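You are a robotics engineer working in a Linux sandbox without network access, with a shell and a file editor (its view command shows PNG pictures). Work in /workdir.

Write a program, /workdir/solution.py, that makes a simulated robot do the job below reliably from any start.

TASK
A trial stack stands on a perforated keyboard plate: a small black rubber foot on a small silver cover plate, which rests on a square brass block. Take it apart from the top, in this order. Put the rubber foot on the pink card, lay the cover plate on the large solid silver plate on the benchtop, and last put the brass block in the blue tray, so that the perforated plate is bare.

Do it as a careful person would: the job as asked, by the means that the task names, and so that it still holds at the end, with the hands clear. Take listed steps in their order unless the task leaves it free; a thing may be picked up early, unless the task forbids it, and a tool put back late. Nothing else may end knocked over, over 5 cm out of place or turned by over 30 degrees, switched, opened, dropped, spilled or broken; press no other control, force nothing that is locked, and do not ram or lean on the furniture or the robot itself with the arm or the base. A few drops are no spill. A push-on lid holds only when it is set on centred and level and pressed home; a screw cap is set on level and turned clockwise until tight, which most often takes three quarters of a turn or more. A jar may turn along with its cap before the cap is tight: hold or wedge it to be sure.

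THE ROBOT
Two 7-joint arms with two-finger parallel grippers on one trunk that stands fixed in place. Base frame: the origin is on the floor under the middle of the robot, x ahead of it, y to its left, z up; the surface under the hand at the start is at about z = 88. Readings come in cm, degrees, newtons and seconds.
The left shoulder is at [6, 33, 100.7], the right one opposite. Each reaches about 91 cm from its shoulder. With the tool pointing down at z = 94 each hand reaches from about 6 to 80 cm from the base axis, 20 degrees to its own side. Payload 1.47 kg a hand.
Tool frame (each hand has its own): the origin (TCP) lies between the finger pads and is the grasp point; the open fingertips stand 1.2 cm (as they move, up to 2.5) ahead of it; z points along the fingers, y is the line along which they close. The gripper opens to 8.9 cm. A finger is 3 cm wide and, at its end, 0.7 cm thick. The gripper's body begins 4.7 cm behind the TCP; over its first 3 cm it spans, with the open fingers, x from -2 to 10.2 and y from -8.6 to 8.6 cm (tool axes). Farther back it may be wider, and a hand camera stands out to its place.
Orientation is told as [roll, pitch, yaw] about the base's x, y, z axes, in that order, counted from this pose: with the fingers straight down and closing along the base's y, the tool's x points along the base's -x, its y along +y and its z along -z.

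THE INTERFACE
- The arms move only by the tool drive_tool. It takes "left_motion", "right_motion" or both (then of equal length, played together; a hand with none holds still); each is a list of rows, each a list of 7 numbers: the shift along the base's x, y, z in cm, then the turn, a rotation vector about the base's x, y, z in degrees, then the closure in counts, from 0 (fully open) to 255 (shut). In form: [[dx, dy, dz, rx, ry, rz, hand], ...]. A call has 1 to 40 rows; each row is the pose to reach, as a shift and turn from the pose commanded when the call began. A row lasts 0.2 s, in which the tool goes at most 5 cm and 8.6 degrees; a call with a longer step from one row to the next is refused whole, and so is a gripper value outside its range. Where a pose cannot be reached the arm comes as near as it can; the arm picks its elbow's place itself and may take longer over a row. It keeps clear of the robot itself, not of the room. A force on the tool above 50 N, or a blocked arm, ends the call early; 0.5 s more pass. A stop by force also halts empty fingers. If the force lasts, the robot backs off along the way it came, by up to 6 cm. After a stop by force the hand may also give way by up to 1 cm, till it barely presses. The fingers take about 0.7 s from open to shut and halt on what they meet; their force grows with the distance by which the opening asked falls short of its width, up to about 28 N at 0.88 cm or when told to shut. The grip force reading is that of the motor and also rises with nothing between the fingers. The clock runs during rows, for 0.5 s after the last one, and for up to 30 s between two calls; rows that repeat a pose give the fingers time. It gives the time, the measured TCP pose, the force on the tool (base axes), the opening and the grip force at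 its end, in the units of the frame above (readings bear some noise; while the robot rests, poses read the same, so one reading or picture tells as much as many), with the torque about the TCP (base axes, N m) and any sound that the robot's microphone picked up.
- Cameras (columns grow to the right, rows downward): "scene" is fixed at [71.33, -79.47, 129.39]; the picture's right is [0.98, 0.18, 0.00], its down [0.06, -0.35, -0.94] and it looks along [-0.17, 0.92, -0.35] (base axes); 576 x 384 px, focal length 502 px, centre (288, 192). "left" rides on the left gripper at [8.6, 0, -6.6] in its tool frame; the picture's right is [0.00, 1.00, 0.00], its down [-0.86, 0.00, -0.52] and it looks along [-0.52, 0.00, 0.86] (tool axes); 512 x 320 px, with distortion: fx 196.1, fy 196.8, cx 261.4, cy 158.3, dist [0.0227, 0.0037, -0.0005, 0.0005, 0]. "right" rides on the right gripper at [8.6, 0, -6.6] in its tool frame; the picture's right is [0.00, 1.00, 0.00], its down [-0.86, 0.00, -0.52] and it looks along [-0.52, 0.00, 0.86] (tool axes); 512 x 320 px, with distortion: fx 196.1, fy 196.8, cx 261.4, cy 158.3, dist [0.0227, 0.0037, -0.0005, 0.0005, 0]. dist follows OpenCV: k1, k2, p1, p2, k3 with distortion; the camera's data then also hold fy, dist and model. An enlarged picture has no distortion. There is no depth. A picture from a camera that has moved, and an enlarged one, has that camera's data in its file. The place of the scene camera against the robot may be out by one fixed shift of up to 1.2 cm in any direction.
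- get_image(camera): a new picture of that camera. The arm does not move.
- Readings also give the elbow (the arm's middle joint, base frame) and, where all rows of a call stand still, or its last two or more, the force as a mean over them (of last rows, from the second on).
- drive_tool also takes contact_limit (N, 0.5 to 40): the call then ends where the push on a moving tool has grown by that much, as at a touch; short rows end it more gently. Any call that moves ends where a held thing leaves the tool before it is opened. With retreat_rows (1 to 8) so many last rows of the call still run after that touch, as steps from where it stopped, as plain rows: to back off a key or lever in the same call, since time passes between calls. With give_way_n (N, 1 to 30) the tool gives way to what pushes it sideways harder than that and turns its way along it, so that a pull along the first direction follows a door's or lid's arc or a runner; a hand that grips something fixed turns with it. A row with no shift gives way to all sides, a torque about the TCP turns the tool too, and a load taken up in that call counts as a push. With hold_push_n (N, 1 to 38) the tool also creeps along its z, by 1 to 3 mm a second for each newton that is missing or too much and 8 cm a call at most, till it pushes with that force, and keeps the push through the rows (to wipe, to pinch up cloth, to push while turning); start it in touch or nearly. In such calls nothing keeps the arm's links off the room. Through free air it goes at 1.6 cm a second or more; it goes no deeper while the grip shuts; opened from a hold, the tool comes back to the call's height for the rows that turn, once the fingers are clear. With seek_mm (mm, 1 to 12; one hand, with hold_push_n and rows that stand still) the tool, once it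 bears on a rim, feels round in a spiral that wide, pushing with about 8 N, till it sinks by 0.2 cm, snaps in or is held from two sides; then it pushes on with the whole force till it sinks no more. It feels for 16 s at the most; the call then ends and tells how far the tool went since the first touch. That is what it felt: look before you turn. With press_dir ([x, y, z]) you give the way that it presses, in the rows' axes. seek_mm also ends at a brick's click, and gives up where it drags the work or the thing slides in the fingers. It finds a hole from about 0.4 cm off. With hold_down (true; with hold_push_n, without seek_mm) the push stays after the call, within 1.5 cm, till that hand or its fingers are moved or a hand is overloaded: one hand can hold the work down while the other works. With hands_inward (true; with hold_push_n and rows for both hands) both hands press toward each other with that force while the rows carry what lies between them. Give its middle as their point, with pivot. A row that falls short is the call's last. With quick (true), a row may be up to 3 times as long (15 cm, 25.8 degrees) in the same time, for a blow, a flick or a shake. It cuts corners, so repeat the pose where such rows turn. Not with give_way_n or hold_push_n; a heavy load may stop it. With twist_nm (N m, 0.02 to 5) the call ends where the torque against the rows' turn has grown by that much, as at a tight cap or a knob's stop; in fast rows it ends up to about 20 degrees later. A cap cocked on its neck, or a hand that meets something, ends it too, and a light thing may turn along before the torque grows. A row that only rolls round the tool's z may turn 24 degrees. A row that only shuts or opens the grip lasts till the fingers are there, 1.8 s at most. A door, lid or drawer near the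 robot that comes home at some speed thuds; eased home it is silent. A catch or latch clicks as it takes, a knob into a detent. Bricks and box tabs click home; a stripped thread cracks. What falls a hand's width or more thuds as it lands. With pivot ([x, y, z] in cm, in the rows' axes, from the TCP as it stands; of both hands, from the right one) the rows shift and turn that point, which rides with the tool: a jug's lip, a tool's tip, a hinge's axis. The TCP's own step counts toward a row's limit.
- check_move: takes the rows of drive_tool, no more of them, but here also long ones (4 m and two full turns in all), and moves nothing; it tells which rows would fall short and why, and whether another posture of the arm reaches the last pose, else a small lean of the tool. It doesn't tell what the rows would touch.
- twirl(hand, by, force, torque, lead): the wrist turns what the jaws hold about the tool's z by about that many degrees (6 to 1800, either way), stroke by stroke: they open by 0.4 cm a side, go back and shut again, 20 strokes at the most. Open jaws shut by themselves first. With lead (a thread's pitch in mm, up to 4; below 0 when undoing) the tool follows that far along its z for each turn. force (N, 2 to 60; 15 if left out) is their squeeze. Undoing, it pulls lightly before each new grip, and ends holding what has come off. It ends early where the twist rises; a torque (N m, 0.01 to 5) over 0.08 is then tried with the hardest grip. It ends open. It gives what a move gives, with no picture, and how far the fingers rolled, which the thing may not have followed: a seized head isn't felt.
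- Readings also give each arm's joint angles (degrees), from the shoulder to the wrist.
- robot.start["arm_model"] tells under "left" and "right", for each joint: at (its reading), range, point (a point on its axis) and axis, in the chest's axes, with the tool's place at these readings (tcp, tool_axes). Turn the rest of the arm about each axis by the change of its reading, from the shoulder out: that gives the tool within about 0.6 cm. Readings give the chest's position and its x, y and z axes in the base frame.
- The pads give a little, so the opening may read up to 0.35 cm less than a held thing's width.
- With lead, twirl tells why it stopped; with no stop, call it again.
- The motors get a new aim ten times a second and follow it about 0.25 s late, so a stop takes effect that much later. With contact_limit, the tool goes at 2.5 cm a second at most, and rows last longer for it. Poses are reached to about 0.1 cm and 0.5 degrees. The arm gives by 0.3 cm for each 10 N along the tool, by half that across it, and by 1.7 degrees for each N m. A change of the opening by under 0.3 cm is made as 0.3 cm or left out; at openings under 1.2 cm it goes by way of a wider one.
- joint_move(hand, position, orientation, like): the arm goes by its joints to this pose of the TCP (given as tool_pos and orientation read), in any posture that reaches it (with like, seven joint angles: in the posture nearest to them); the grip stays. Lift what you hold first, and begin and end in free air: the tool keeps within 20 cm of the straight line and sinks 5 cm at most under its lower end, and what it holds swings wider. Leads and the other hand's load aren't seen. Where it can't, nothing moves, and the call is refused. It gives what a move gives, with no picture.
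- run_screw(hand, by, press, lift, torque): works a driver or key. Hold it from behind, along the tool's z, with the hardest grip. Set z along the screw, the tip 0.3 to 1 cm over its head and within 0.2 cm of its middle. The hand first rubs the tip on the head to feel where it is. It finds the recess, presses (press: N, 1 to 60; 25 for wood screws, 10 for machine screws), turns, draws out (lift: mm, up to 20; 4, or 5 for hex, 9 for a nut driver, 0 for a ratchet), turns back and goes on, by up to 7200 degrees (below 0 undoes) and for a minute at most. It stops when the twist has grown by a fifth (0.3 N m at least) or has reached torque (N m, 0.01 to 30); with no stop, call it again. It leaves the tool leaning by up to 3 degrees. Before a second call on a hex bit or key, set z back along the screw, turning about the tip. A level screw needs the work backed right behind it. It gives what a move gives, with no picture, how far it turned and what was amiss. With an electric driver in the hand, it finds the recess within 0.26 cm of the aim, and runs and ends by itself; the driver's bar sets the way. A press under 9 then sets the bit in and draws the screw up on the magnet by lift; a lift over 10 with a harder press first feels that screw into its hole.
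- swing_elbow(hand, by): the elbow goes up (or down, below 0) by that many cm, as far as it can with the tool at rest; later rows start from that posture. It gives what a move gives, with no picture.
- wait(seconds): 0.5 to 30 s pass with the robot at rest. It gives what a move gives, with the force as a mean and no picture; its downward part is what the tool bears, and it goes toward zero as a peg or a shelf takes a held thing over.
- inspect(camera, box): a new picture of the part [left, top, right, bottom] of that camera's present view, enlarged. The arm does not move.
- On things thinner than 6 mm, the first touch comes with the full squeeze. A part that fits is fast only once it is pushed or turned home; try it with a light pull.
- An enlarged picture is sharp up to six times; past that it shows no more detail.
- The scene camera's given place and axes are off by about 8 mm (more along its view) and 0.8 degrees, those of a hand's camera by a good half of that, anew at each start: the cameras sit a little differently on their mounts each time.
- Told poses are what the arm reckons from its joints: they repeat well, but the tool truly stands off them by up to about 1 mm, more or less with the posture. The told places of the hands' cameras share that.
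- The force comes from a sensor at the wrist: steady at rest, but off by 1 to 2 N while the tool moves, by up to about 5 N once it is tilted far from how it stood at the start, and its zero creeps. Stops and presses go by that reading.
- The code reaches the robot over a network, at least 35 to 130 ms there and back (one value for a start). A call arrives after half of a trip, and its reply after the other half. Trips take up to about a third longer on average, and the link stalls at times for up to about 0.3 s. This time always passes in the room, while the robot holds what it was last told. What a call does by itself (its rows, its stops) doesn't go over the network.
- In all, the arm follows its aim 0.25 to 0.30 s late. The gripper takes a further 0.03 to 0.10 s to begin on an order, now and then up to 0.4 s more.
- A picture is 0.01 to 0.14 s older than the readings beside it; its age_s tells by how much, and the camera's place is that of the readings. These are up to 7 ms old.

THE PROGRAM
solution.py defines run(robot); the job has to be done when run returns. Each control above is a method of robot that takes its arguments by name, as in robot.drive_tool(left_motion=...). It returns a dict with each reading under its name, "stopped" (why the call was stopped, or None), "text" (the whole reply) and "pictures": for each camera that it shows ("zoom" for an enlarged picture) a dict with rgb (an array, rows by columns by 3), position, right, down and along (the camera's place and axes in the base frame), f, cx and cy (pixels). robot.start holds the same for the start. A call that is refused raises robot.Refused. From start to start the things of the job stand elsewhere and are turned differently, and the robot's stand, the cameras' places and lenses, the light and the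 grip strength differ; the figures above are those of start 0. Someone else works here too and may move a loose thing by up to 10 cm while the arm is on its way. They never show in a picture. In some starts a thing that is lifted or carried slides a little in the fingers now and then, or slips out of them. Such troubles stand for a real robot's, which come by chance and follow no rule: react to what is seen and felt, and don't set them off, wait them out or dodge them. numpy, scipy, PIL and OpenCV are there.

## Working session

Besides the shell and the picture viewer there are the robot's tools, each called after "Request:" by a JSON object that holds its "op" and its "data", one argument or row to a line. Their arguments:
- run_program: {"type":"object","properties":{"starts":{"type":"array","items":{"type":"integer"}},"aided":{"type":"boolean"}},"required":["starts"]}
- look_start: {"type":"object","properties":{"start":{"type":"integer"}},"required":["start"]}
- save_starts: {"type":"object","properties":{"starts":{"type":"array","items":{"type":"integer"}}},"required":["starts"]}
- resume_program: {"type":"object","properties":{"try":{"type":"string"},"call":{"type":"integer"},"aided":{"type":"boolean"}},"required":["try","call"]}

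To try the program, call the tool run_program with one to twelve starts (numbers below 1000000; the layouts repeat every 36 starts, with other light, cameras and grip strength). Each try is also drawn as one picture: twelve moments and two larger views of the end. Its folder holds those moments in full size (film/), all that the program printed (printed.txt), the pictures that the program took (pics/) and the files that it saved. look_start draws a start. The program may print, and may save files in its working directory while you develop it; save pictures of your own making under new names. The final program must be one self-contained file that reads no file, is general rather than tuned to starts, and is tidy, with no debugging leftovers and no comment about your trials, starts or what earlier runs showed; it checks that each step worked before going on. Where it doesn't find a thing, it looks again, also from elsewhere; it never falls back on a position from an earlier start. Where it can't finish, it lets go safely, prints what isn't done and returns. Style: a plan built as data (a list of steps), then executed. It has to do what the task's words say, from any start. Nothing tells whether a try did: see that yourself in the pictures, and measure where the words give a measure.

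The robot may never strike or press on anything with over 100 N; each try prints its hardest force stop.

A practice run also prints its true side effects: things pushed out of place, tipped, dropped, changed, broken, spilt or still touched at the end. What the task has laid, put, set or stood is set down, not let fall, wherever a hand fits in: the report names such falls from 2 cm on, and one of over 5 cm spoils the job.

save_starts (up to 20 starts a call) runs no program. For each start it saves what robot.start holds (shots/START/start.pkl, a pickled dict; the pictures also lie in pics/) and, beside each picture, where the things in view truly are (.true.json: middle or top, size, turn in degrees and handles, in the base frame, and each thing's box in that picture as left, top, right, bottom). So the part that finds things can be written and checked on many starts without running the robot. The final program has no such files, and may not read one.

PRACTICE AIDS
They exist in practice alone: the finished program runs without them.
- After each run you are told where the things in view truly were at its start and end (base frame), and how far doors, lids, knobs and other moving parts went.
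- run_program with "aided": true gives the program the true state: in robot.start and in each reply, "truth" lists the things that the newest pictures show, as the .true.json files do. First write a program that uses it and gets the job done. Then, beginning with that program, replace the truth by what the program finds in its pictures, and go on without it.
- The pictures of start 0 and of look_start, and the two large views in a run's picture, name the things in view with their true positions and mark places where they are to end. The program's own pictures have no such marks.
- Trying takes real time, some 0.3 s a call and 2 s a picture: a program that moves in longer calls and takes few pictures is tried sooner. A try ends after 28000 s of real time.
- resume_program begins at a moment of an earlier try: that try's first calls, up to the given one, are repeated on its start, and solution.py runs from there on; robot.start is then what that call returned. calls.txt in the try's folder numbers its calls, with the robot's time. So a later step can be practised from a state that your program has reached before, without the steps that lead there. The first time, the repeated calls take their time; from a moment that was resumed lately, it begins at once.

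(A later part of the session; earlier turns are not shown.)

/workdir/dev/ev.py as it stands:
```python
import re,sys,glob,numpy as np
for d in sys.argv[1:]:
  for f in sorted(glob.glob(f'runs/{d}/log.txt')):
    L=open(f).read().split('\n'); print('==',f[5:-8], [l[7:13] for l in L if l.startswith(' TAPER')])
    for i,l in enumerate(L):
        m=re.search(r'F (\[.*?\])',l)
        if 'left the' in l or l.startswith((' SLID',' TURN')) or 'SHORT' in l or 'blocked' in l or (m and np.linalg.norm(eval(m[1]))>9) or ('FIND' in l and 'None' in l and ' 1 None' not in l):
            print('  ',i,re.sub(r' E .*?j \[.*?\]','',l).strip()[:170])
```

```bash
cd /workdir && cat parts/4_arm.py parts/5_grasp.py
```

```text
# ---------------------------------------------------------------- the arms

FULL_OPENING = 8.88
CAMERA_IN_TOOL = np.array([8.6, 0.0, -6.6])
CAMERA_SLANT = 31
ELBOW_HEIGHT = 9        # the least, over the shoulder
FINGERS_DOWN = np.diag([1.0, -1.0, -1.0])
TOLD_ZERO = np.diag([-1.0, 1.0, -1.0])


def tool_axes(heading, lean, roll=0.0):
    """Fingers down with the camera toward heading; they lean toward the camera's side and roll across it."""
    return Rotation.from_euler("ZYX", [heading, -lean, roll], degrees=True).as_matrix() @ FINGERS_DOWN


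def tool_angles(axes):
    return Rotation.from_matrix(axes @ FINGERS_DOWN).as_euler("ZYX", degrees=True) * [1, -1, 1]


def between(start, end, pace, swing=5.5):
    """Tool poses after start and up to end, at most pace and swing apart. The wrist never turns by the back."""
    first, last = tool_angles(start.axes), tool_angles(end.axes)
    count = 1 + int(max(np.linalg.norm(end.place - start.place) / pace, np.linalg.norm(last - first) / swing))
    places, angles = np.linspace(start.place, end.place, count + 1)[1:], np.linspace(first, last, count + 1)[1:]
    return [Pose(place, tool_axes(*angle)) for place, angle in zip(places, angles)]


def fingertip_lead(gap):
    """How far the fingertips stand ahead of the TCP: they swing on a linkage."""
    return np.sqrt(5.5 ** 2 - (gap / 2 - 0.89) ** 2) - 2.95


def finger_corners(gap, side):
    """The corners of one finger with its linkage, in tool axes."""
    tip = fingertip_lead(gap) + 0.1
    return np.array([[x, side * (gap / 2 + out), z] for x in (-1.7, 1.7)
                     for out, z in ((-0.1, tip), (1.0, tip), (1.8, -2.0), (2.6, -4.7), (-0.4, -4.7))])


class Arm:
    def __init__(self, robot, hand):
        self.robot, self.hand, self.reading = robot, hand, robot.start
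        self.side = 1 if hand == "left" else -1
        self.model = robot.start["arm_model"][hand]
        self.chest = np.array(robot.start["chest position"], float)
        self.shoulder = self.chest + [6, 33 * self.side, 0]
        self.opening = FULL_OPENING

    @property
    def pose(self):
        told = Rotation.from_euler("xyz", self.reading[self.hand + "_orientation"], degrees=True)
        return Pose(np.array(self.reading[self.hand + "_tool_pos"], float), told.as_matrix() @ TOLD_ZERO)

    @property
    def gap(self):
        return self.reading[self.hand + "_finger_gap"]

    @property
    def squeeze(self):
        return self.reading[self.hand + "_gripper_force"]

    def bearing(self, place):
        away = place - self.shoulder
        return np.degrees(np.arctan2(away[..., 1], away[..., 0]))

    def reaches(self, pose):
        """Whether the wrist stays within the arm's span, off the trunk and inside its roll range."""
        along = pose.axes[:, 2]
        wrist = pose.place - 24.7 * along - self.shoulder
        ahead = wrist @ along
        span = np.hypot(ahead, np.linalg.norm(wrist - ahead[..., None] * along, axis=-1) - 7.6)
        twist = np.degrees(np.arctan2(pose.axes[1, 0], pose.axes[0, 0])) - self.bearing(pose.place)
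        return (span < 63.6) & (wrist[..., 0] > 11) & (np.abs(twist) < 140)

    def forward(self, joints):
        """The tool's pose at these joint angles."""
        shift, axes = np.zeros(3), np.eye(3)
        for at, point, axis, angle in zip(self.model["at"], self.model["point"], self.model["axis"], joints):
            swing = turn(np.array(axis) / np.linalg.norm(axis) * (angle - at))
            shift, axes = axes @ (point - swing @ point) + shift, axes @ swing
        return Pose(axes @ self.model["tcp"] + shift + self.chest, axes @ np.array(self.model["tool_axes"]).T)

    def unfold(self):
        """Change to the posture with the elbow up and the camera on the far side of the hand."""
        goal = Pose(np.array([36.0, 46 * self.side, 116]), tool_axes(15 * self.side, 10))

        def mismatch(joints):
            pose = self.forward(joints)
            off = Rotation.from_matrix(pose.axes @ goal.axes.T).as_rotvec()
            return np.r_[pose.place - goal.place, 30 * off, 0.01 * joints[2]]

        self.reading = self.robot.joint_move(
            hand=self.hand, position=goal.place.tolist(),
            orientation=Rotation.from_matrix(goal.axes @ TOLD_ZERO).as_euler("xyz", degrees=True).tolist(),
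            like=least_squares(mismatch, [0, 10, 0, 100, 0, 60, 0]).x.tolist())
        if np.linalg.norm(self.pose.place - goal.place) > 3:
            raise Trouble(f"the {self.hand} arm did not reach its working posture")

    def drive(self, rows, **options):
        closure = round(255 * (1 - self.opening / FULL_OPENING))
        rows = [[*map(float, row), closure] for row in rows]
        self.reading = self.robot.drive_tool(**{self.hand + "_motion": rows + rows[-1:]}, **options)
        return not self.reading["stopped"]

    def raise_elbow(self):
        """The arm picks its elbow's place itself; a low one would bring the forearm down on the bench."""
        if self.reading[self.hand + "_elbow"][2] < self.shoulder[2] + ELBOW_HEIGHT:
            self.reading = self.robot.swing_elbow(hand=self.hand, by=20)

    def follow(self, path, **options):
        """Go through a list of poses. False where the move was stopped on the way."""
        for first in range(0, len(path), 30):
            start = self.pose
            rows = [np.r_[p.place - start.place, Rotation.from_matrix(p.axes @ start.axes.T).as_rotvec(degrees=True)]
                    for p in path[first:first + 30]]
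            if not self.drive(rows, **options):
                return False
            self.raise_elbow()
        return True

    def move(self, goal, pace=4.5, **options):
        return self.follow(between(self.pose, goal, pace), **options)

    def lower(self, goal):
        """Go gently to a pose, or only until the hand or its load touches something."""
        return self.move(goal, pace=0.22, contact_limit=2)

    def rise(self, height):
        return self.move(self.pose.raised(height), pace=1.0)

    def set_opening(self, opening):
        self.opening = opening
        self.drive([np.zeros(6)])

    def park(self):
        self.opening = FULL_OPENING
        self.move(Pose(np.array([34.0, 50 * self.side, 114]), tool_axes(25 * self.side, 10)))

    def picture(self):
        return self.robot.get_image(camera=self.hand)["pictures"][self.hand]

    def close_up(self, pixel):
        box = np.int32(np.r_[pixel - [42, 26], pixel + [43, 27]]).tolist()
        return self.robot.inspect(camera=self.hand, box=box)["pictures"]["zoom"]

    def viewpoint(self, target, distance, heading, lean, aside=0.0, above=0.0):
        """The tool pose that shows a target so many degrees above the middle of the picture."""
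        axes = tool_axes(heading, lean)
        ray = tool_axes(heading, lean - CAMERA_SLANT + above)[:, 2]
        return Pose(target - distance * ray + aside * axes[:, 1] - axes @ CAMERA_IN_TOOL, axes)

    def stereo_poses(self, target, distance):
        """Two poses side by side that show a target from as nearly above as the arm can."""
        for lean in (33, 40, 26, 47, 19, 54, 12, 61, 5):
            poses = [self.viewpoint(target, distance, 0.6 * self.bearing(target), lean, aside * distance, above=8)
                     for aside in (-0.27, 0.27)]
            if all(self.reaches(pose) for pose in poses):
                return sorted(poses, key=lambda pose: np.linalg.norm(pose.place - self.pose.place))
        return []


# ---------------------------------------------------------------- choosing grasps

HOVER = 4.0
FLOOR = 0.3
CLEARANCE = 0.9


@dataclass
class Grasp:
    arm: Arm
    grip: Grip
    opening: float
    hold: Pose          # of the closed tool, in the thing's own axes

    def tool_at(self, thing):
        return Pose(thing.to_world(self.hold.place), thing.axes @ self.hold.axes)

    def thing_at(self, tool):
        axes = tool.axes @ self.hold.axes.T
        return Pose(tool.place - axes @ self.hold.place, axes)

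    def note(self, thing):
        """Record how the thing, at this pose, really sits in the hand."""
        self.hold = Pose(thing.to_own(self.arm.pose.place), thing.axes.T @ self.arm.pose.axes)


def surface_heights(points, poses, bench):
    """The height of the known things, or of the bench, under each point."""
    heights = np.full(points.shape[:-1], bench)
    for shape, pose in poses.items():
        own = pose.to_own(points * [1, 1, 0] + pose.place[2] * UP) * [1, 1, 0]
        depth, top = shape.depth(own), pose.to_world(own)[..., 2]
        if shape.wall:
            top = np.where(depth > shape.wall + 0.2, bench + FLOOR, top)
        heights = np.maximum(heights, np.where(depth > -0.2, top, bench))
    return heights


def resting_height(step, goal):
    """Of the thing's top face once it lies on or in its goal."""
    return goal.place[2] - (step.goal.thickness - FLOOR if step.goal.wall else 0) + step.thing.thickness


def skimming(path, shape, grasp, others, bench, lowest):
    """A tool path with the load kept just clear of what lies below, so that a slip is a short fall."""
    width = grasp.grip.width
    tips = [(x, y, fingertip_lead(width)) for x in (-1.5, 0, 1.5) for y in (-width / 2 - 0.7, width / 2 + 0.7)]
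    load = np.vstack([tips, grasp.hold.to_own(shape.points - shape.thickness * UP)])
    points = np.array([tool.to_world(load) for tool in path])
    floors = np.maximum(surface_heights(points, others, bench) + CLEARANCE, lowest)
    heights = maximum_filter1d((floors - points[..., 2]).max(1) + [tool.place[2] for tool in path], 3)
    return [tool.raised(height - tool.place[2]) for tool, height in zip(path, heights)]


def is_placed(step, thing, goal):
    inside = step.goal.depth(goal.to_own(thing.to_world(step.thing.points))).min() > step.goal.wall - 0.35
    level = thing.axes[2, 2] > np.cos(np.radians(6))
    return inside and level and abs(thing.place[2] - resting_height(step, goal)) < 0.8


def holding_pose(grip, spot, heading, lean, roll, headroom):
    """The closed tool in the thing's axes, with the patch where the pads bear centred on spot."""
    axes, slant = tool_axes(heading, lean, roll), np.radians(max(lean, 0.1))
    sunk = max(min(grip.depth, headroom) - grip.level, 0.25)
    patch = min(sunk / np.tan(slant), 3 / np.cos(slant) - sunk * np.tan(slant)) - sunk * np.tan(slant)
    corner = np.r_[spot, 0] - max(patch / 2, 0.3) * tool_axes(heading, 0)[:, 0]
    hold = Pose(corner - axes @ [-1.5, 0, fingertip_lead(grip.width)], axes)
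    return hold.raised(-grip.depth - abs(axes[2, 1]) * grip.width / 2)


def finger_room(grasp, thing, thickness, others, bench):
    """How much higher than planned the fingers must stay, and how unevenly the two are supported."""
    grip = grasp.grip
    tip, half = fingertip_lead(grip.width), grasp.opening / 2
    section = [(grip.width / 2 + 0.1, tip), (half, tip), (half + 0.7, tip), (half + 1.1, tip - 1.5)]
    fingers = np.array([[(x, side * y, z) for x in np.linspace(-1.5, 1.5, 7) for y, z in section] for side in (-1, 1)])
    points = grasp.tool_at(thing).to_world(fingers)
    heights = surface_heights(points, others, bench)
    supports = np.maximum(heights, thing.place[2] - thickness - 0.5).mean(1)
    return max(0.0, (heights - points[..., 2]).max()), abs(supports[0] - supports[1])


def release_options(step, thing, goal):
    """Level poses of the thing wholly on or in its goal, as (axes, places, costs) for each turn."""
    line = np.arange(-9, 9.1, 0.75) if step.goal is PLATE else np.zeros(1)
    offsets = np.array([(x, y, 0) for x in line for y in line])
    places = goal.to_world(offsets) * [1, 1, 0] + resting_height(step, goal) * UP
    yaw = np.degrees(np.arctan2(thing.axes[1, 0], thing.axes[0, 0]))
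    options = []
    for swing in range(-120, 121, 10):
        axes = turn((yaw + swing) * UP)
        margins = step.goal.depth(goal.to_own(places[:, None] + step.thing.points @ axes.T)).min(1)
        costs = 0.02 * abs(swing) + 0.5 * np.linalg.norm(offsets, axis=1) + 4 * np.maximum(0, 1.8 - margins)
        options.append((axes, places[margins > 0.5], costs[margins > 0.5]))
    return options


def choose_release(grasp, carried, options):
    """The cost and the thing's pose of the best release that the arm can carry it to, or None."""
    arm, choices = grasp.arm, []
    for axes, places, costs in options:
        tools = grasp.tool_at(Pose(places, axes))
        usable = arm.reaches(tools) & arm.reaches(tools.raised(HOVER))
        if usable.any():
            best = np.where(usable, costs, np.inf).argmin()
            choices.append((costs[best], Pose(places[best], axes)))
    for cost, release in sorted(choices, key=lambda choice: choice[0]):
        over = release.raised(carried.place[2] - release.place[2])
        if all(arm.reaches(pose) for pose in between(grasp.tool_at(carried), grasp.tool_at(over), 8, 25)):
            return cost, release
    return None


def choose_grasp(step, arms, busy, poses, bench, failed):
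    """The cheapest grasp that clears the things around and can be carried to the goal, or None."""
    shape, thing = step.thing, poses[step.thing]
    others = {other: pose for other, pose in poses.items() if other is not shape}
    carried = thing.raised(step.headroom)
    options, rated = release_options(step, thing, poses[step.goal]), []
    for grip in step.grips:
        for spot, heading, lean, roll in itertools.product(grip.spots, grip.headings, range(0, 43, 3), range(-9, 10, 3)):
            hold = holding_pose(grip, spot, heading, lean, roll, thing.place[2] - bench)
            effort = grip.penalty + 0.2 * lean + 0.3 * max(0, lean - 18) + abs(roll) * (0.3 + 0.15 * grip.width)
            effort += 3 * np.linalg.norm(np.subtract(spot, grip.spots[0]))
            for arm, opening in itertools.product(arms, grip.openings):
                crossing = max(0, -arm.side * poses[step.goal].place[1] - 5) + max(0, -arm.side * thing.place[1] - 5)
                cost = effort + 4 * (opening != grip.openings[0]) + 0.15 * crossing + 0.5 * (arm is not busy)
                rated.append((cost, Grasp(arm, grip, opening, hold)))
    best, least = None, np.inf
    for cost, grasp in sorted(rated, key=lambda item: item[0]):
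        if cost >= least:
            break
        tool = grasp.tool_at(thing)
        if not (grasp.arm.reaches(tool) and grasp.arm.reaches(tool.raised(HOVER))):
            continue
        lift, uneven = finger_room(grasp, thing, shape.thickness, others, bench)
        cost += 15 * lift + 8 * uneven + 0.01 * abs(tool_angles(tool.axes)[0] - grasp.arm.bearing(tool.place))
        cost += 8 * sum(abs(axis @ tool.axes[:, 1]) > 0.9 for axis in failed)
        release = choose_release(grasp, carried, options) if cost < least else None
        if release and cost + release[0] < least:
            best, least = grasp, cost + release[0]
    return best
```

```bash
cd /workdir && cat parts/6_job.py; cat dev/hooks.py; cat dev/x_drop.py
```

```text
# ---------------------------------------------------------------- doing the job

WORK_MIDDLE, WORK_REACH = np.array([58.0, -5.0]), 48        # the part of the bench that the arms can serve
SURVEY_SPOTS = [(72, 12), (42, 12), (42, -24), (72, -18)]   # views of these cover it
ATTEMPTS = 14
ROLL = 1.7                              # the way over which the foot rolls from its rim onto its base
ROLL_HEADINGS = (70, 70, -20, 70, 25)   # off the arm's bearing, one for each attempt at righting the foot


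class Job:
    def __init__(self, robot):
        self.arms = [Arm(robot, hand) for hand in HANDS]
        self.busy = None
        self.bench = 88.0
        self.mounts, self.wood = {}, {}
        self.poses = {}         # things as last measured
        self.last_seen = {}     # where to look first

    def use(self, arm):
        """Only one arm is over the bench at a time."""
        if self.busy not in (None, arm):
            self.busy.park()
        self.busy = arm

    def arms_for(self, place):
        """Both arms, the one in use first unless the place is far over on the other side."""
        return sorted(self.arms, key=lambda arm: -arm.side * place[1] - 40 * (arm is self.busy))

    def view(self, arm, load=()):
        hidden = [arm.pose.to_world(finger_corners(arm.gap, side)) for side in (-1, 1)]
        return View(arm.picture(), self.mounts[arm.hand], self.wood[arm.hand], hidden + list(load))

    def prepare(self):
        """Calibrate the hand cameras, and get a first idea of the bench from the same pictures."""
        shots = []
        for arm in self.arms:
            arm.unfold()
        for arm in self.arms:
            self.use(arm)
            spot = np.array([52, 20 * arm.side, self.bench])
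            poses = [arm.viewpoint(spot, 26, *angles) for angles in ((70, 10), (0, -5), (-70, 10), (0, 50))]
            for pose in poses + [arm.viewpoint(np.array([64, 8 * arm.side, self.bench]), 42, 0, CAMERA_SLANT)]:
                if not arm.move(pose):
                    raise Trouble(f"the {arm.hand} arm was stopped on its way over the bench")
                shots.append((arm.hand, arm.picture(), [arm.pose.to_world(finger_corners(arm.gap, s)) for s in (-1, 1)]))
        self.mounts, self.wood, self.bench = calibrate([shot[:2] for shot in shots], self.bench)
        views = [View(picture, self.mounts[hand], self.wood[hand], hidden) for hand, picture, hidden in shots]
        for shape, using in ((CARD, views), (TRAY, views), (PLATE, views), (COVER, views[4::5])):
            self.measure(shape, using, WORK_MIDDLE, WORK_REACH)
        if COVER in self.poses:
            self.last_seen[FOOT] = self.last_seen[BLOCK] = self.poses[COVER].place

    def measure(self, shape, views, centre, reach):
        pose = find(views, shape, self.bench, centre, reach)
        if pose is None:
            self.poses.pop(shape, None)
            return False
        self.poses[shape], self.last_seen[shape] = pose, pose.place
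        return True

    def look(self, target, distance):
        """Two views of a place, by the arm in use if it can get there."""
        for arm in self.arms_for(target):
            poses = arm.stereo_poses(target, distance)
            if poses:
                self.use(arm)
                arm.opening = FULL_OPENING
                return [self.view(arm) for pose in poses if arm.move(pose)]
        return []

    def places_to_try(self, shape):
        """Where it was last seen, then whatever resembles it from higher up, near by and all over."""
        areas = [([np.r_[spot, self.bench] for spot in SURVEY_SPOTS], WORK_MIDDLE, WORK_REACH)]
        if shape in self.last_seen:
            last = self.last_seen[shape]
            yield last
            areas.insert(0, ([last], last, 25))
        for spots, centre, reach in areas:
            views = [view for spot in spots for view in self.look(spot, 34)]
            for _, pose in candidates(views, shape, self.bench, centre, reach):
                yield pose.place

    def locate(self, shape):
        """Measure a thing from close by, and with it the things that it touches or nearly does."""
        for place in self.places_to_try(shape):
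            for _ in range(2):
                views = self.look(place, 19 + 0.5 * shape.radius)
                if not views or not self.measure(shape, views, place, 14):
                    break
                found = self.poses[shape].place
                if np.linalg.norm(found[:2] - place[:2]) < 5:
                    for other, pose in list(self.poses.items()):
                        if other is not shape and other.depth(pose.to_own(found)) > -3.9:
                            self.measure(other, views, pose.place, 12)
                    return
                place = found
        if shape not in self.poses:
            raise Trouble(f"the {shape.name} was not found")

    def has_arrived(self, step):
        self.poses.pop(step.thing, None)
        self.locate(step.thing)
        if step.goal not in self.poses:
            self.locate(step.goal)
        return is_placed(step, self.poses[step.thing], self.poses[step.goal])

    def pick(self, shape, grasp):
        """Come down over a thing and close on it. Where that fails, the hand is left open and clear."""
        arm, grip, thing = grasp.arm, grasp.grip, self.poses[shape]
        self.use(arm)
        arm.opening = grasp.opening
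        if not arm.move(grasp.tool_at(thing).raised(HOVER), pace=3):
            return False
        now = find([self.view(arm)], shape, self.bench, thing.place, 12, tops=(thing.place[2] - self.bench,))
        if now is not None:
            shift = (now.place - thing.place) * [1, 1, 0]
            if np.linalg.norm(shift) > 0.8:
                self.last_seen[shape] = now.place
                return False
            thing = Pose(thing.place + shift, thing.axes)

        others = {other: pose for other, pose in self.poses.items() if other is not shape}
        lift = finger_room(grasp, thing, shape.thickness, others, self.bench)[0]
        tool = grasp.tool_at(thing)
        swing = (fingertip_lead(grip.width) - fingertip_lead(grasp.opening)) * tool.axes[:, 2]
        probe = Pose(tool.place + swing, tool.axes)
        arm.move(probe.raised(HOVER - 1))
        arm.lower(probe.raised(max(0, lift - 0.35)))
        short = arm.pose.place[2] - probe.place[2]
        if short < grip.depth - 0.1:
            arm.move(Pose(arm.pose.place - swing, tool.axes), pace=0.3)
            arm.set_opening(grip.closed)
            if grip.gaps[0] < arm.gap < grip.gaps[1]:
                grasp.note(thing)
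                return True
            arm.set_opening(grasp.opening)
        arm.rise(HOVER)
        return False

    def goal_moved(self, step, grasp):
        """Look at the goal past the carried thing, swinging the wrist round where it doesn't show."""
        arm, before, views = grasp.arm, self.poses[step.goal], []
        carried = grasp.thing_at(arm.pose)
        outline = np.array([(*point, z) for point in step.thing.outline for z in (0.2, -step.thing.thickness - 0.2)])
        for swing in (0, 50, -50):
            thing = Pose(carried.place, turn(swing * UP) @ carried.axes)
            if swing and not (arm.reaches(grasp.tool_at(thing)) and arm.move(grasp.tool_at(thing))):
                continue
            views.append(self.view(arm, [thing.to_world(outline * [1.1, 1.1, 1])]))
            if self.measure(step.goal, views, before.place, 13):
                after = self.poses[step.goal]
                drift = step.goal.depth(before.to_own(after.to_world(step.goal.points)))
                return swing != 0 or np.abs(drift).max() > 0.8
        return False

    def has_slid(self, shape, grasp):
        """Look at the held thing, and note how it hangs if it has slid or swung between the pads."""
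        tool, views = grasp.arm.pose, [self.view(grasp.arm)]
        before = grasp.thing_at(tool)
        pivot = before.to_world(np.r_[grasp.grip.spots[0], 0])
        swings = [turn(angle * tool.axes[:, 1]) for angle in range(-48, 49, 8)]
        starts = [Pose(pivot + swing @ (before.place - pivot), swing @ before.axes) for swing in swings]
        now, explained = max((refine(views, shape, start, shape.tops) for start in starts), key=lambda fit: fit[1])
        if explained < 0.75 or np.abs(now.to_world(shape.points) - before.to_world(shape.points)).max() < 0.8:
            return False
        grasp.note(now)
        return True

    def carry(self, step, grasp, lowest):
        """Lift the held thing and take it over its goal. True where the way has to be planned afresh."""
        arm, carried = grasp.arm, grasp.thing_at(grasp.arm.pose)
        choice = choose_release(grasp, carried, release_options(step, carried, self.poses[step.goal]))
        if choice is None:
            return False
        path = [arm.pose] + between(arm.pose, grasp.tool_at(choice[1]), 1.2)
        lifted, *path = skimming(path, step.thing, grasp, self.poses, self.bench, lowest)
        rows = 5 if step.watched else len(path)
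        for leg in [between(arm.pose, lifted, 0.7)] + [path[i:i + rows] for i in range(0, len(path), rows)]:
            if not arm.follow(leg) or arm.gap < grasp.grip.gaps[0]:
                return False
            if step.watched and self.has_slid(step.thing, grasp):
                return True
        return self.goal_moved(step, grasp)

    def deliver(self, step, grasp):
        """Carry the held thing as far as it goes and set it down by touch; leave the hand open and clear."""
        arm, shape = grasp.arm, step.thing
        base = self.poses.pop(shape).to_world(shape.points - shape.thickness * UP)
        lowest = self.bench + step.headroom
        if base[:, 2].min() > surface_heights(base, self.poses, self.bench).max() + 0.6:
            lowest = max(lowest, base[:, 2].min() + CLEARANCE)      # it lies on something of unknown extent
        for _ in range(5):
            if not self.carry(step, grasp, lowest):
                break
        place = grasp.thing_at(arm.pose).place
        self.last_seen[shape] = np.r_[place[:2], self.bench + 1]
        if arm.gap > grasp.grip.gaps[0]:
            arm.lower(arm.pose.raised(self.bench + shape.thickness - 0.6 - place[2]))
            arm.set_opening(min(arm.gap + 1.3, FULL_OPENING))
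        arm.rise(HOVER)

    def bring(self, step):
        """Move the thing until a fresh look shows it at its goal."""
        failed = []
        for attempt in range(ATTEMPTS + 1):
            if self.has_arrived(step):
                return
            if attempt == ATTEMPTS:
                raise Trouble(f"the {step.thing.name} did not come to rest properly on the {step.goal.name}")
            grasp = choose_grasp(step, self.arms, self.busy, self.poses, self.bench, failed)
            if grasp is None:
                raise Trouble(f"no arm can take the {step.thing.name} to the {step.goal.name}")
            closing = grasp.tool_at(self.poses[step.thing]).axes[:, 1]
            if self.pick(step.thing, grasp):
                self.deliver(step, grasp)
                failed = []
            else:
                failed.append(closing)

    def foot_is_overturned(self):
        """Judge the foot on its card from a slant, and from other sides where that is unclear."""
        top = np.r_[self.poses[FOOT].place[:2], self.bench + FOOT.thickness]
        for arm in self.arms_for(top):
            poses = [arm.viewpoint(top, 19, arm.bearing(top) + arm.side * off, lean, above=-25)
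                     for lean in (5, 15, 25) for off in (0, 50, -50)]
            for pose in [pose for pose in poses if arm.reaches(pose)][:3]:
                self.use(arm)
                if arm.move(pose):
                    taper = foot_taper(arm.close_up(self.view(arm).pixels(top)), self.mounts[arm.hand], top)
                    if taper is not None and abs(taper) > 0.02:
                        return taper > 0
        return True     # no side shows a cone, so it stands on its rim

    def plan_roll(self, across):
        """The arm, its slanting pose at the foot, and its upright pose on bare bench; or None."""
        foot = np.r_[self.poses[FOOT].place[:2], self.bench]
        spots = bare_spots(self.look(foot, 27), self.poses, foot, room=3.7)
        pivot = np.array([-0.9, 0, fingertip_lead(FOOT_BY_SIDES.width) - 0.35])
        for arm, off in itertools.product(self.arms_for(foot), (across, 70, -70)):
            heading = arm.bearing(foot) - arm.side * off
            slant, erect = tool_axes(heading, 58), tool_axes(heading, 0)
            pinch = Pose(foot - slant @ pivot, slant).raised(FOOT.thickness - 0.1)
            rolls = Pose(spots - erect @ (pivot + [ROLL, 0, 0]), erect).raised(FOOT.thickness - 0.1)
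            usable = arm.reaches(rolls.raised(2 * HOVER))
            if arm.reaches(pinch) and usable.any():
                return arm, pinch, Pose(rolls.place[usable.argmax()], erect)
        return None

    def turn_foot_over(self, across):
        """Pinch the foot lightly from a slant, stand it on its rim, and roll it on until it drops upright.

        The rolling is done on the bare bench, since the card would slide along.
        """
        plan = self.plan_roll(across)
        if plan is None:
            return
        arm, pinch, roll = plan
        self.use(arm)
        arm.opening = FOOT_BY_SIDES.openings[0]
        if arm.move(pinch.raised(2 * HOVER), pace=3) and arm.move(pinch.raised(1.5)):
            arm.lower(pinch)
            arm.set_opening(FOOT_BY_SIDES.closed)
            if arm.gap > FOOT_BY_SIDES.gaps[0] and arm.rise(1.2) and arm.move(roll.raised(1.2), pace=1.2):
                arm.lower(roll)
                stroke = [np.r_[way * roll.axes[:, 0], 0, 0, 0] for way in np.linspace(0, ROLL, 20)]
                arm.drive(stroke, hold_push_n=float(np.clip(0.9 * arm.squeeze, 5, 12)))
            self.last_seen[FOOT] = arm.pose.place - 2 * UP
            arm.set_opening(FOOT_BY_SIDES.openings[0])
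        arm.rise(HOVER)

    def do(self, step):
        """Carry out a step. False where the thing is in its place but could not be set the right way up."""
        self.bring(step)
        headings = list(ROLL_HEADINGS)
        while step.tumbles and self.foot_is_overturned():
            if not headings:
                print(f"The {step.thing.name} lies on the {step.goal.name}, but not the right way up.")
                return False
            self.turn_foot_over(headings.pop(0))
            self.bring(step)
        return True

    def clear_away(self):
        """Set down whatever is still held, and take the hand away from the bench."""
        arm = self.busy
        if arm is None:
            return
        if arm.gap > arm.opening + 0.15:
            arm.lower(arm.pose.raised(self.bench + 1.5 - arm.pose.place[2]))
            arm.set_opening(min(arm.gap + 1.3, FULL_OPENING))
        arm.rise(max(0, self.bench + 12 - arm.pose.place[2]))
        arm.park()


def run(robot):
    job, done = Job(robot), {}
    try:
        job.prepare()
        for step in PLAN + PLAN[:-1]:       # the second round makes sure that the earlier pieces have stayed
            done[step] = False
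            done[step] = job.do(step)
    except (Trouble, robot.Refused) as reason:
        print(f"Stopped: {reason}.")
    try:
        job.clear_away()
    except robot.Refused as reason:
        print(f"The hand could not be taken clear: {reason}")
    for step in PLAN:
        print(f"{'Done' if done.get(step) else 'Not done'}: {step.thing.name} to the {step.goal.name}.")


# ======== development only
import pickle as _pk, time as _tm
_OUT, _LOG = [], []
DEV = {}
def _say(*a): _OUT.append(' '.join(map(str, a)))
def _ps(p): return f"{p.place.round(2)} yaw {np.degrees(np.arctan2(p.axes[1,0],p.axes[0,0])):.1f} tilt {np.degrees(np.arccos(min(1,abs(p.axes[2,2])))):.1f}" if p is not None else None
_drive = Arm.drive
def _d(s, rows, **k):
    r = _drive(s, rows, **k); h = s.hand; x = s.reading
    _say('   ', h[0], x['t'], len(rows), x[h+'_tool_pos'], tool_angles(s.pose.axes).round(1), 'F', x[h+'_force'], 'gap', s.gap, x[h+'_gripper_force'], 'T' if k else '', 'E', x[h+'_elbow'][2], 'j', [round(j) for j in x[h+'_joint angles']], (x['stopped'] or '')[:90])
    return r
Arm.drive = _d
_re = Arm.raise_elbow
def _r(s):
    b = s.reading; _re(s)
    if s.reading is not b: _say('   ELBOW', b[s.hand + '_elbow'], '->', s.reading[s.hand + '_elbow'], s.reading['t'] - b['t'], s.reading[s.hand + '_joint angles'], s.reading['stopped'], s.reading['text'][:150].replace('\n', '|'))
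Arm.raise_elbow = _r
_move = Arm.move
def _m(s, goal, *a, **k):
    r = _move(s, goal, *a, **k)
    if r and np.linalg.norm(goal.place - s.pose.place) > .45: _say('   !!! SHORT', goal.place.round(2), s.reading[s.hand + '_joint angles'], [x for x in s.reading['text'].split('\n') if 'reach' in x])
    return r
Arm.move = _m
_refine, _cand, _find = refine, candidates, find
def find(views, shape, bench, centre, reach, tops=None):
    global refine, candidates
    q = []; sc = []
    def refine(*a):
        r = _refine(*a); q.append(round(float(r[1]), 2)); return r
    def candidates(*a):
        r = _cand(*a); sc.extend(round(float(x[0]), 2) for x in r); return r
    r = _find(views, shape, bench, centre, reach, tops)
    refine, candidates = _refine, _cand
    _say('  FIND', shape.name, len(views), _ps(r), sc, q)
    _LOG.append(dict(shape=shape.name, views=[(v.picture, v.args) for v in views], bench=bench, centre=centre, reach=reach, tops=tops, pose=r and (r.place, r.axes)))
    return r
_vi = View.__init__
def _v(s, picture, *a): _vi(s, picture, *a); s.args = a
View.__init__ = _v
_cg = choose_grasp
def choose_grasp(step, *a):
    t = _tm.time(); g = _cg(step, *a)
    _say(' GRASP', step.thing.name, g and (g.arm.hand, g.grip.width, g.opening, g.hold.place.round(2), tool_angles(g.tool_at(a[2][step.thing]).axes).round(1)), round(_tm.time() - t, 1))
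    return g
_ip = is_placed
def is_placed(step, *a):
    r = _ip(step, *a); _say(' PLACED?', step.thing.name, r); return r
_hs = Job.has_slid
def _h(s, shape, grasp):
    b = grasp.thing_at(grasp.arm.pose); r = _hs(s, shape, grasp)
    if r: _say(' SLID', _ps(b), '->', _ps(grasp.thing_at(grasp.arm.pose)))
    return r
Job.has_slid = _h
_ft = foot_taper
def foot_taper(*a):
    r = _ft(*a); _say(' TAPER', r); _LOG.append(dict(shape='taper', args=a, views=[], result=r)); return r
_tf = Job.turn_foot_over
def _t(s, *a): _say(' TURN', *a); _tf(s, *a)
Job.turn_foot_over = _t
_run = run
def run(robot):
    np.set_printoptions(suppress=True)
    try:
        if 'setup' in DEV: DEV['setup'](robot)
        _run(robot)
    finally:
        open('log.txt', 'w').write('\n'.join(_OUT) + '\n'); _pk.dump(_LOG, open('log.pkl', 'wb'))
        print('grasps', sum(l.startswith(' GRASP') for l in _OUT), 'short', sum('SHORT' in l for l in _OUT), 'lost', sum('left the' in l for l in _OUT), 'slid', sum(l.startswith(' SLID') for l in _OUT), 'turns', sum(l.startswith(' TURN') for l in _OUT), 'blocked', sum('blocked' in l for l in _OUT), 'elbow', min(float(l.split(' E ')[1].split()[0]) for l in _OUT if ' E ' in l), 'none', sum('FIND' in l and 'None' in l for l in _OUT))

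# dev: let go of each piece once at an awkward moment, to try the recovery
_carry = Job.carry
_dropped = set()
def _setup(robot):
    DEV['robot'] = robot
    DEV['rng'] = np.random.default_rng(int(robot.start['pictures']['scene']['rgb'].sum()) + SEED)
DEV['setup'] = _setup
NAMES = {FOOT: 'rubber foot', COVER: 'arrow key cover plate', BLOCK: 'brass case foot'}
def _truth(arm, shape):
    for cam in (arm.hand, 'scene'):
        T = [t for t in DEV['robot'].get_image(camera=cam)['truth'] if t['name'] == NAMES[shape] and 'centre' in t]
        if T: return T[0]['centre'], T[0]['tilt']
def _c(s, step, grasp, lowest):
    if step.thing in _dropped or step.thing not in WHICH: return _carry(s, step, grasp, lowest)
    _dropped.add(step.thing); rng = DEV['rng']
    arm, carried = grasp.arm, grasp.thing_at(grasp.arm.pose)
    choice = choose_release(grasp, carried, release_options(step, carried, s.poses[step.goal]))
    path = [arm.pose] + between(arm.pose, grasp.tool_at(choice[1]), .3, 1.5)
    lifted, *path = skimming(path, step.thing, grasp, s.poses, s.bench, lowest)
    P = np.array([grasp.thing_at(p).place for p in path])
    if step.thing is FOOT: n = np.argmax(np.linalg.norm((P - carried.place)[:, :2], axis=1) > rng.uniform(0.5, 5))
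    elif step.thing is COVER: n = int(len(P) * rng.uniform(.08, .6))
    else: n = np.argmax(TRAY.depth(s.poses[TRAY].to_own(P)) > rng.uniform(-1.8, 2))
    arm.follow(between(arm.pose, lifted, .7)); arm.follow(path[:n + 1][::-1][::3][::-1])
    keep = arm.opening; arm.set_opening(min(8.88, arm.gap + 1.2)); arm.rise(2.5); arm.set_opening(0)
    print('dropped', step.thing.name, _truth(arm, step.thing)); _say(' DROPPED')
    return False
Job.carry = _c
SEED, WHICH = 0, (FOOT, COVER, BLOCK)
```

```bash
cd /workdir && ls runs | tail -30; ls runs/025* | head -60; python3 dev/ev.py '025_*' | head -120
```

```text
021_start5
021_start9
022_start13
022_start4
022_start5
022_start8
023_start15
023_start26
023_start4
023_start8
024_start10
024_start25
024_start26
024_start27
024_start28
024_start29
024_start30
024_start31
024_start32
024_start33
024_start34
024_start35
025_start0
025_start13
025_start2
025_start22
025_start23
025_start4
025_start5
025_start7
runs/025_start0:
calls.txt
film
film.png
log.pkl
log.txt
pics
printed.txt
solution.py

runs/025_start13:
calls.txt
film
film.png
log.pkl
log.txt
pics
printed.txt
solution.py

runs/025_start2:
calls.txt
film
film.png
log.pkl
log.txt
pics
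printed.txt
solution.py

runs/025_start22:
calls.txt
film
film.png
log.pkl
log.txt
pics
printed.txt
solution.py

runs/025_start23:
calls.txt
film
film.png
log.pkl
log.txt
pics
printed.txt
solution.py

runs/025_start4:
calls.txt
film
film.png
log.pkl
log.txt
pics
printed.txt
solution.py

== 025_start0 ['-0.047', '-0.048']
== 025_start13 ['0.0424', '-0.052', '-0.051']
   48 l 107.5 11 [47.35, 16.95, 91.55] [-14.8   0.1  -0.2] F [-0.6, 0.2, 0.4] gap 1.57 0.0  stopped in row 8 (left hand): the held thing left the tool; the commanded pose is no
   75 TURN 70
   88 !!! SHORT [50.92 19.06 94.58] [16.9, 1.3, 0.6, 119.8, 0.0, 58.9, -74.5] []
== 025_start2 ['-0.052', '-0.050']
== 025_start22 ['0.0403', '-0.050', '-0.051']
   60 TURN 70
   70 l 137.4 20 [41.15, 12.23, 90.51] [-95.1  -0.1   0.1] F [-1.9, 6.0, 10.3] gap 1.88 9.3 T
   73 !!! SHORT [41.14 12.2  94.52] [19.8, -10.3, 10.6, 132.4, 2.2, 57.7, -66.1] []
   129 l 221.4 1 [67.64, 5.83, 91.42] [-87.7  25.5 -10.3] F [0.6, 1.0, 2.0] gap 0.0 22.5  stopped in row 2 (left hand): the held thing left the tool; the commanded pose is now t
== 025_start23 ['-0.047', '-0.053']
== 025_start4 ['-0.049', '-0.053']
== 025_start5 ['0.0406', '-0.051']
   60 TURN 70
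   163 FIND brass block 2 None [0.54, 0.37, 0.29] [0.48, 0.47, 0.47]
   168 FIND brass block 2 None [0.52, 0.38, 0.27] [0.51, 0.45, 0.47]
   171 FIND brass block 2 None [0.54, 0.38, 0.25] [0.55, 0.49, 0.36]
   174 FIND brass block 2 None [0.21, 0.2, 0.19] [0.3, 0.14, 0.17]
   186 FIND brass block 2 None [0.53, 0.39, 0.27] [0.51, 0.48, 0.48]
   189 FIND brass block 2 None [0.54, 0.33, 0.25] [0.48, 0.48, 0.36]
   192 FIND brass block 2 None [0.52, 0.34, 0.27] [0.45, 0.45, 0.34]
== 025_start7 ['-0.051', '-0.053']
   91 r 168.2 4 [70.73, -4.83, 92.81] [62.   6.8 -1. ] F [-0.3, -0.1, -0.1] gap 4.16 3.1  stopped in row 5 (right hand): the held thing left the tool; the commanded pose is now
```

```bash
cd /workdir && grep -n "DROPPED" runs/025_start4/log.txt; sed -n '/GRASP brass/,$p' runs/025_start4/log.txt | cut -c1-200 | head -90; cat runs/025_start4/printed.txt
```

```text
34: DROPPED
78: DROPPED
121: DROPPED
 GRASP brass block ('left', 4.0, 5.8, array([-0.31,  0.  ,  1.09]), array([-0.5,  9. , -0. ])) 0.1
    r 196.4 15 [33.98, -49.97, 113.99] [-25.3  10.2   0.1] F [-0.2, 0.1, -0.3] gap 8.64 0.1  E 126.61 j [117, 39, -161, 122, 16, 86, -22] 
    l 201.5 21 [71.19, 4.12, 94.86] [-0.5  8.9  0.2] F [0.1, 0.2, 0.2] gap 5.76 0.1  E 114.1 j [-134, -56, 131, 50, 37, 78, 10] 
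  FIND brass block 1 [71.67  4.24 89.83] yaw -1.1 tilt 0.0 [0.64, 0.4, 0.28] [0.8, 0.39, 0.57]
    l 202.7 1 [71.39, 4.2, 93.69] [-0.5  9.  -0.2] F [0.4, 0.1, 0.0] gap 5.79 0.1  E 114.11 j [-133, -56, 131, 52, 38, 76, 10] 
    l 206.4 14 [71.43, 4.27, 90.69] [-0.4  9.  -0.2] F [0.0, 0.3, 0.1] gap 5.79 0.0 T E 113.81 j [-132, -57, 133, 57, 37, 71, 9] 
    l 207.5 1 [71.42, 4.27, 90.93] [-0.5  9.2  0.5] F [-0.2, -0.1, 0.1] gap 5.79 0.0  E 113.78 j [-132, -57, 132, 56, 37, 72, 9] 
    l 209.3 1 [71.4, 4.27, 90.95] [-0.6  9.1  0.4] F [0.0, 0.3, 0.1] gap 3.99 25.8  E 113.78 j [-132, -57, 132, 56, 37, 72, 9] 
    l 211.2 5 [71.41, 4.3, 94.16] [-0.5  9.   0.4] F [0.2, 0.0, -1.8] gap 3.99 25.7  E 114.1 j [-134, -56, 132, 51, 37, 76, 10] 
    l 214.6 13 [62.38, -1.96, 94.19] [-1.   9.   0.4] F [0.0, 0.4, -1.8] gap 3.99 26.0  E 119.1 j [-113, -45, 127, 74, 33, 68, 15] 
    l 215.9 1 [62.38, -1.97, 94.19] [-1.   9.   0.4] F [0.3, 0.3, 0.1] gap 5.16 0.0  E 119.01 j [-113, -45, 127, 74, 33, 68, 15] 
    l 217.4 3 [62.42, -1.95, 96.71] [-1.   9.   0.4] F [0.3, 0.2, 0.3] gap 5.16 0.0  E 119.41 j [-114, -45, 126, 71, 32, 72, 15] 
    l 218.8 1 [62.42, -1.95, 96.69] [-1.   9.   0.4] F [0.2, 0.2, 0.2] gap 0.0 16.9  E 119.41 j [-114, -45, 126, 71, 32, 72, 15] 
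 DROPPED
    l 220.8 5 [62.39, -1.96, 100.72] [-1.   9.   0.4] F [0.0, 0.1, 0.2] gap 0.0 16.9  E 119.6 j [-115, -44, 125, 65, 32, 78, 16] 
    l 222.9 6 [54.09, -4.91, 98.9] [-18.7  33.2  -0.1] F [0.4, 0.4, 0.5] gap 8.85 0.0  E 127.2 j [-74, -22, 110, 116, 18, 26, 11] 
    l 224.5 3 [57.73, 5.66, 98.98] [-19.3  32.9   0.1] F [0.7, 0.6, 0.6] gap 8.85 0.1  E 129.09 j [-76, -12, 103, 123, 14, 22, 0] 
  FIND brass block 2 [62.42 -1.34 89.64] yaw 73.8 tilt 0.0 [0.86, 0.36, 0.31] [0.95, 0.43, 0.27]
  FIND blue tray 2 [55.34 -9.33 90.03] yaw 151.0 tilt 0.0 [0.92, 0.58, 0.57] [0.85, 0.56, 0.6]
 PLACED? brass block False
 GRASP brass block ('left', 4.0, 5.8, array([-0.  , -0.  ,  0.89]), array([-16.2,  -0. ,  -0. ])) 0.1
    l 227.3 7 [62.44, -1.44, 94.47] [-16.    0.2   0. ] F [-0.1, -0.1, 0.0] gap 5.85 0.2  E 117.0 j [-124, -49, 133, 60, 34, 83, 0] 
  FIND brass block 1 [62.49 -1.44 89.64] yaw 74.3 tilt 0.0 [0.65, 0.36, 0.29] [0.93, 0.47, 0.27]
    l 228.6 1 [62.44, -1.41, 93.26] [-16.    0.1  -0. ] F [0.3, 0.2, 0.2] gap 5.85 0.0  E 116.8 j [-124, -50, 133, 62, 34, 81, 0] 
    l 232.2 14 [62.5, -1.46, 90.28] [-16.5  -0.    0.1] F [0.1, 0.1, 0.1] gap 5.85 0.0 T E 116.4 j [-123, -51, 135, 65, 34, 77, -1] 
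    l 233.3 1 [62.48, -1.44, 90.5] [-16.   -0.4  -0.3] F [0.0, 0.3, 0.3] gap 5.85 0.1  E 116.4 j [-124, -51, 135, 64, 34, 78, 0] 
    l 234.8 1 [62.49, -1.44, 90.51] [-16.   -0.4  -0.2] F [0.1, 0.3, 0.2] gap 3.99 25.7  E 116.4 j [-124, -51, 135, 64, 34, 78, 0] 
    l 236.6 5 [62.57, -1.37, 94.03] [-15.9  -0.4  -0.3] F [0.2, 0.1, -1.6] gap 3.99 25.7  E 116.72 j [-125, -50, 134, 59, 34, 83, 1] 
    l 239.3 9 [55.28, -9.37, 94.03] [-16.1  -0.1   0. ] F [-0.3, 0.2, -1.7] gap 3.99 26.4  E 118.21 j [-113, -46, 134, 66, 32, 80, 9] 
  FIND blue tray 1 [55.29 -9.31 90.03] yaw 151.1 tilt 0.0 [0.52, 0.45, 0.43] [0.96, 0.79, 0.7]
    l 243.4 20 [55.27, -9.44, 90.92] [-16.1  -0.1   0. ] F [-0.1, -0.1, -1.9] gap 3.99 26.0 T E 117.6 j [-112, -48, 134, 69, 34, 76, 8] stopped in row 16 (left hand): the force on the tool changed by 
    l 244.7 1 [55.28, -9.43, 90.93] [-16.1  -0.1   0. ] F [-0.2, 0.1, 0.1] gap 5.28 0.1  E 117.6 j [-112, -48, 134, 69, 34, 76, 8] 
    l 246.6 5 [55.29, -9.36, 94.91] [-16.1  -0.1   0. ] F [-0.2, 0.0, 0.1] gap 5.28 0.1  E 118.11 j [-113, -47, 133, 64, 33, 82, 9] 
    l 248.8 7 [51.02, -1.44, 98.92] [-24.1  32.7  -0.3] F [0.4, 0.1, 0.4] gap 8.88 0.1  E 129.71 j [-50, -9, 88, 127, 1, 22, 15] 
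    l 250.7 3 [46.48, -11.42, 98.94] [-24.7  32.9   0.2] F [0.1, 0.2, 0.2] gap 8.88 0.1  E 127.8 j [-62, -20, 108, 118, 8, 26, 22] 
  FIND brass block 2 [55.23 -9.4  90.07] yaw 73.8 tilt 0.0 [0.92, 0.36, 0.34] [1.0, 0.42, 0.45]
  FIND blue tray 2 [55.32 -9.34 90.03] yaw 151.3 tilt 0.0 [0.85, 0.5, 0.5] [0.95, 0.76, 0.69]
 PLACED? brass block True
    l 252.6 4 [45.4, 4.65, 97.58] [-17.1  33.1   0.2] F [0.2, 0.5, 0.4] gap 8.88 0.1  E 129.01 j [-14, -23, 53, 143, 13, 20, 13] 
    l 254.2 3 [48.47, 14.75, 97.56] [-16.7  33.2   0.2] F [0.2, 0.5, 0.3] gap 8.88 0.1  E 129.39 j [-7, -23, 32, 149, 19, 19, -6] 
  FIND rubber foot 2 [53.64  7.7  88.56] yaw -0.0 tilt 0.0 [0.87, 0.2, 0.19] [1.0, 0.61, 0.48]
  FIND pink card 2 [53.52  7.97 88.03] yaw -0.2 tilt 0.0 [0.87, 0.55, 0.53] [1.0, 0.65, 0.63]
 PLACED? rubber foot True
    l 256.6 6 [59.67, 4.56, 93.51] [-27.8   4.8  -0.4] F [0.6, 0.5, 0.3] gap 8.88 0.0  E 124.21 j [-3, 29, 39, 91, -20, 62, 12] 
 TAPER -0.05352295555071162
    l 259.1 7 [74.05, -4.9, 100.01] [-19.6  40.    0.4] F [0.4, 0.8, 0.6] gap 8.88 0.0  E 120.01 j [12, 40, 26, 74, -41, 34, 35] 
    l 260.8 3 [69.93, -16.51, 99.9] [-18.9  40.2  -0.3] F [0.1, 0.2, 0.4] gap 8.88 0.1  E 116.51 j [28, 48, 22, 59, -44, 42, 43] 
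  FIND cover plate 2 [ 80.67 -13.6   88.6 ] yaw -64.1 tilt 1.2 [0.31, 0.13, 0.13] [0.86, 0.53, 0.54]
  FIND solid plate 2 [ 80.66 -13.55  88.33] yaw -0.2 tilt 0.0 [0.83, 0.59, 0.55] [0.98, 0.77, 0.78]
 PLACED? cover plate True
    l 263.1 1 [69.98, -16.45, 100.06] [-18.9  40.3  -0.3] F [0.4, 0.5, 0.4] gap 8.88 0.1  E 116.51 j [28, 48, 22, 58, -44, 42, 43] 
    l 267.5 18 [33.99, 49.99, 114.05] [24.8  9.7  0. ] F [-0.1, 0.0, 0.2] gap 8.88 0.1  E 127.2 j [-12, -37, -13, 122, -8, 84, 2] 
dropped rubber foot ([68.7, 4.8, 90.4], 0)
dropped cover plate ([76.6, -5.5, 88.4], 0)
dropped brass block ([62.5, -1.4, 88.7], 0)
Done: rubber foot to the pink card.
Done: cover plate to the solid plate.
Done: brass block to the blue tray.
grasps 6 short 0 lost 0 slid 0 turns 0 blocked 0 elbow 112.59 none 0
```

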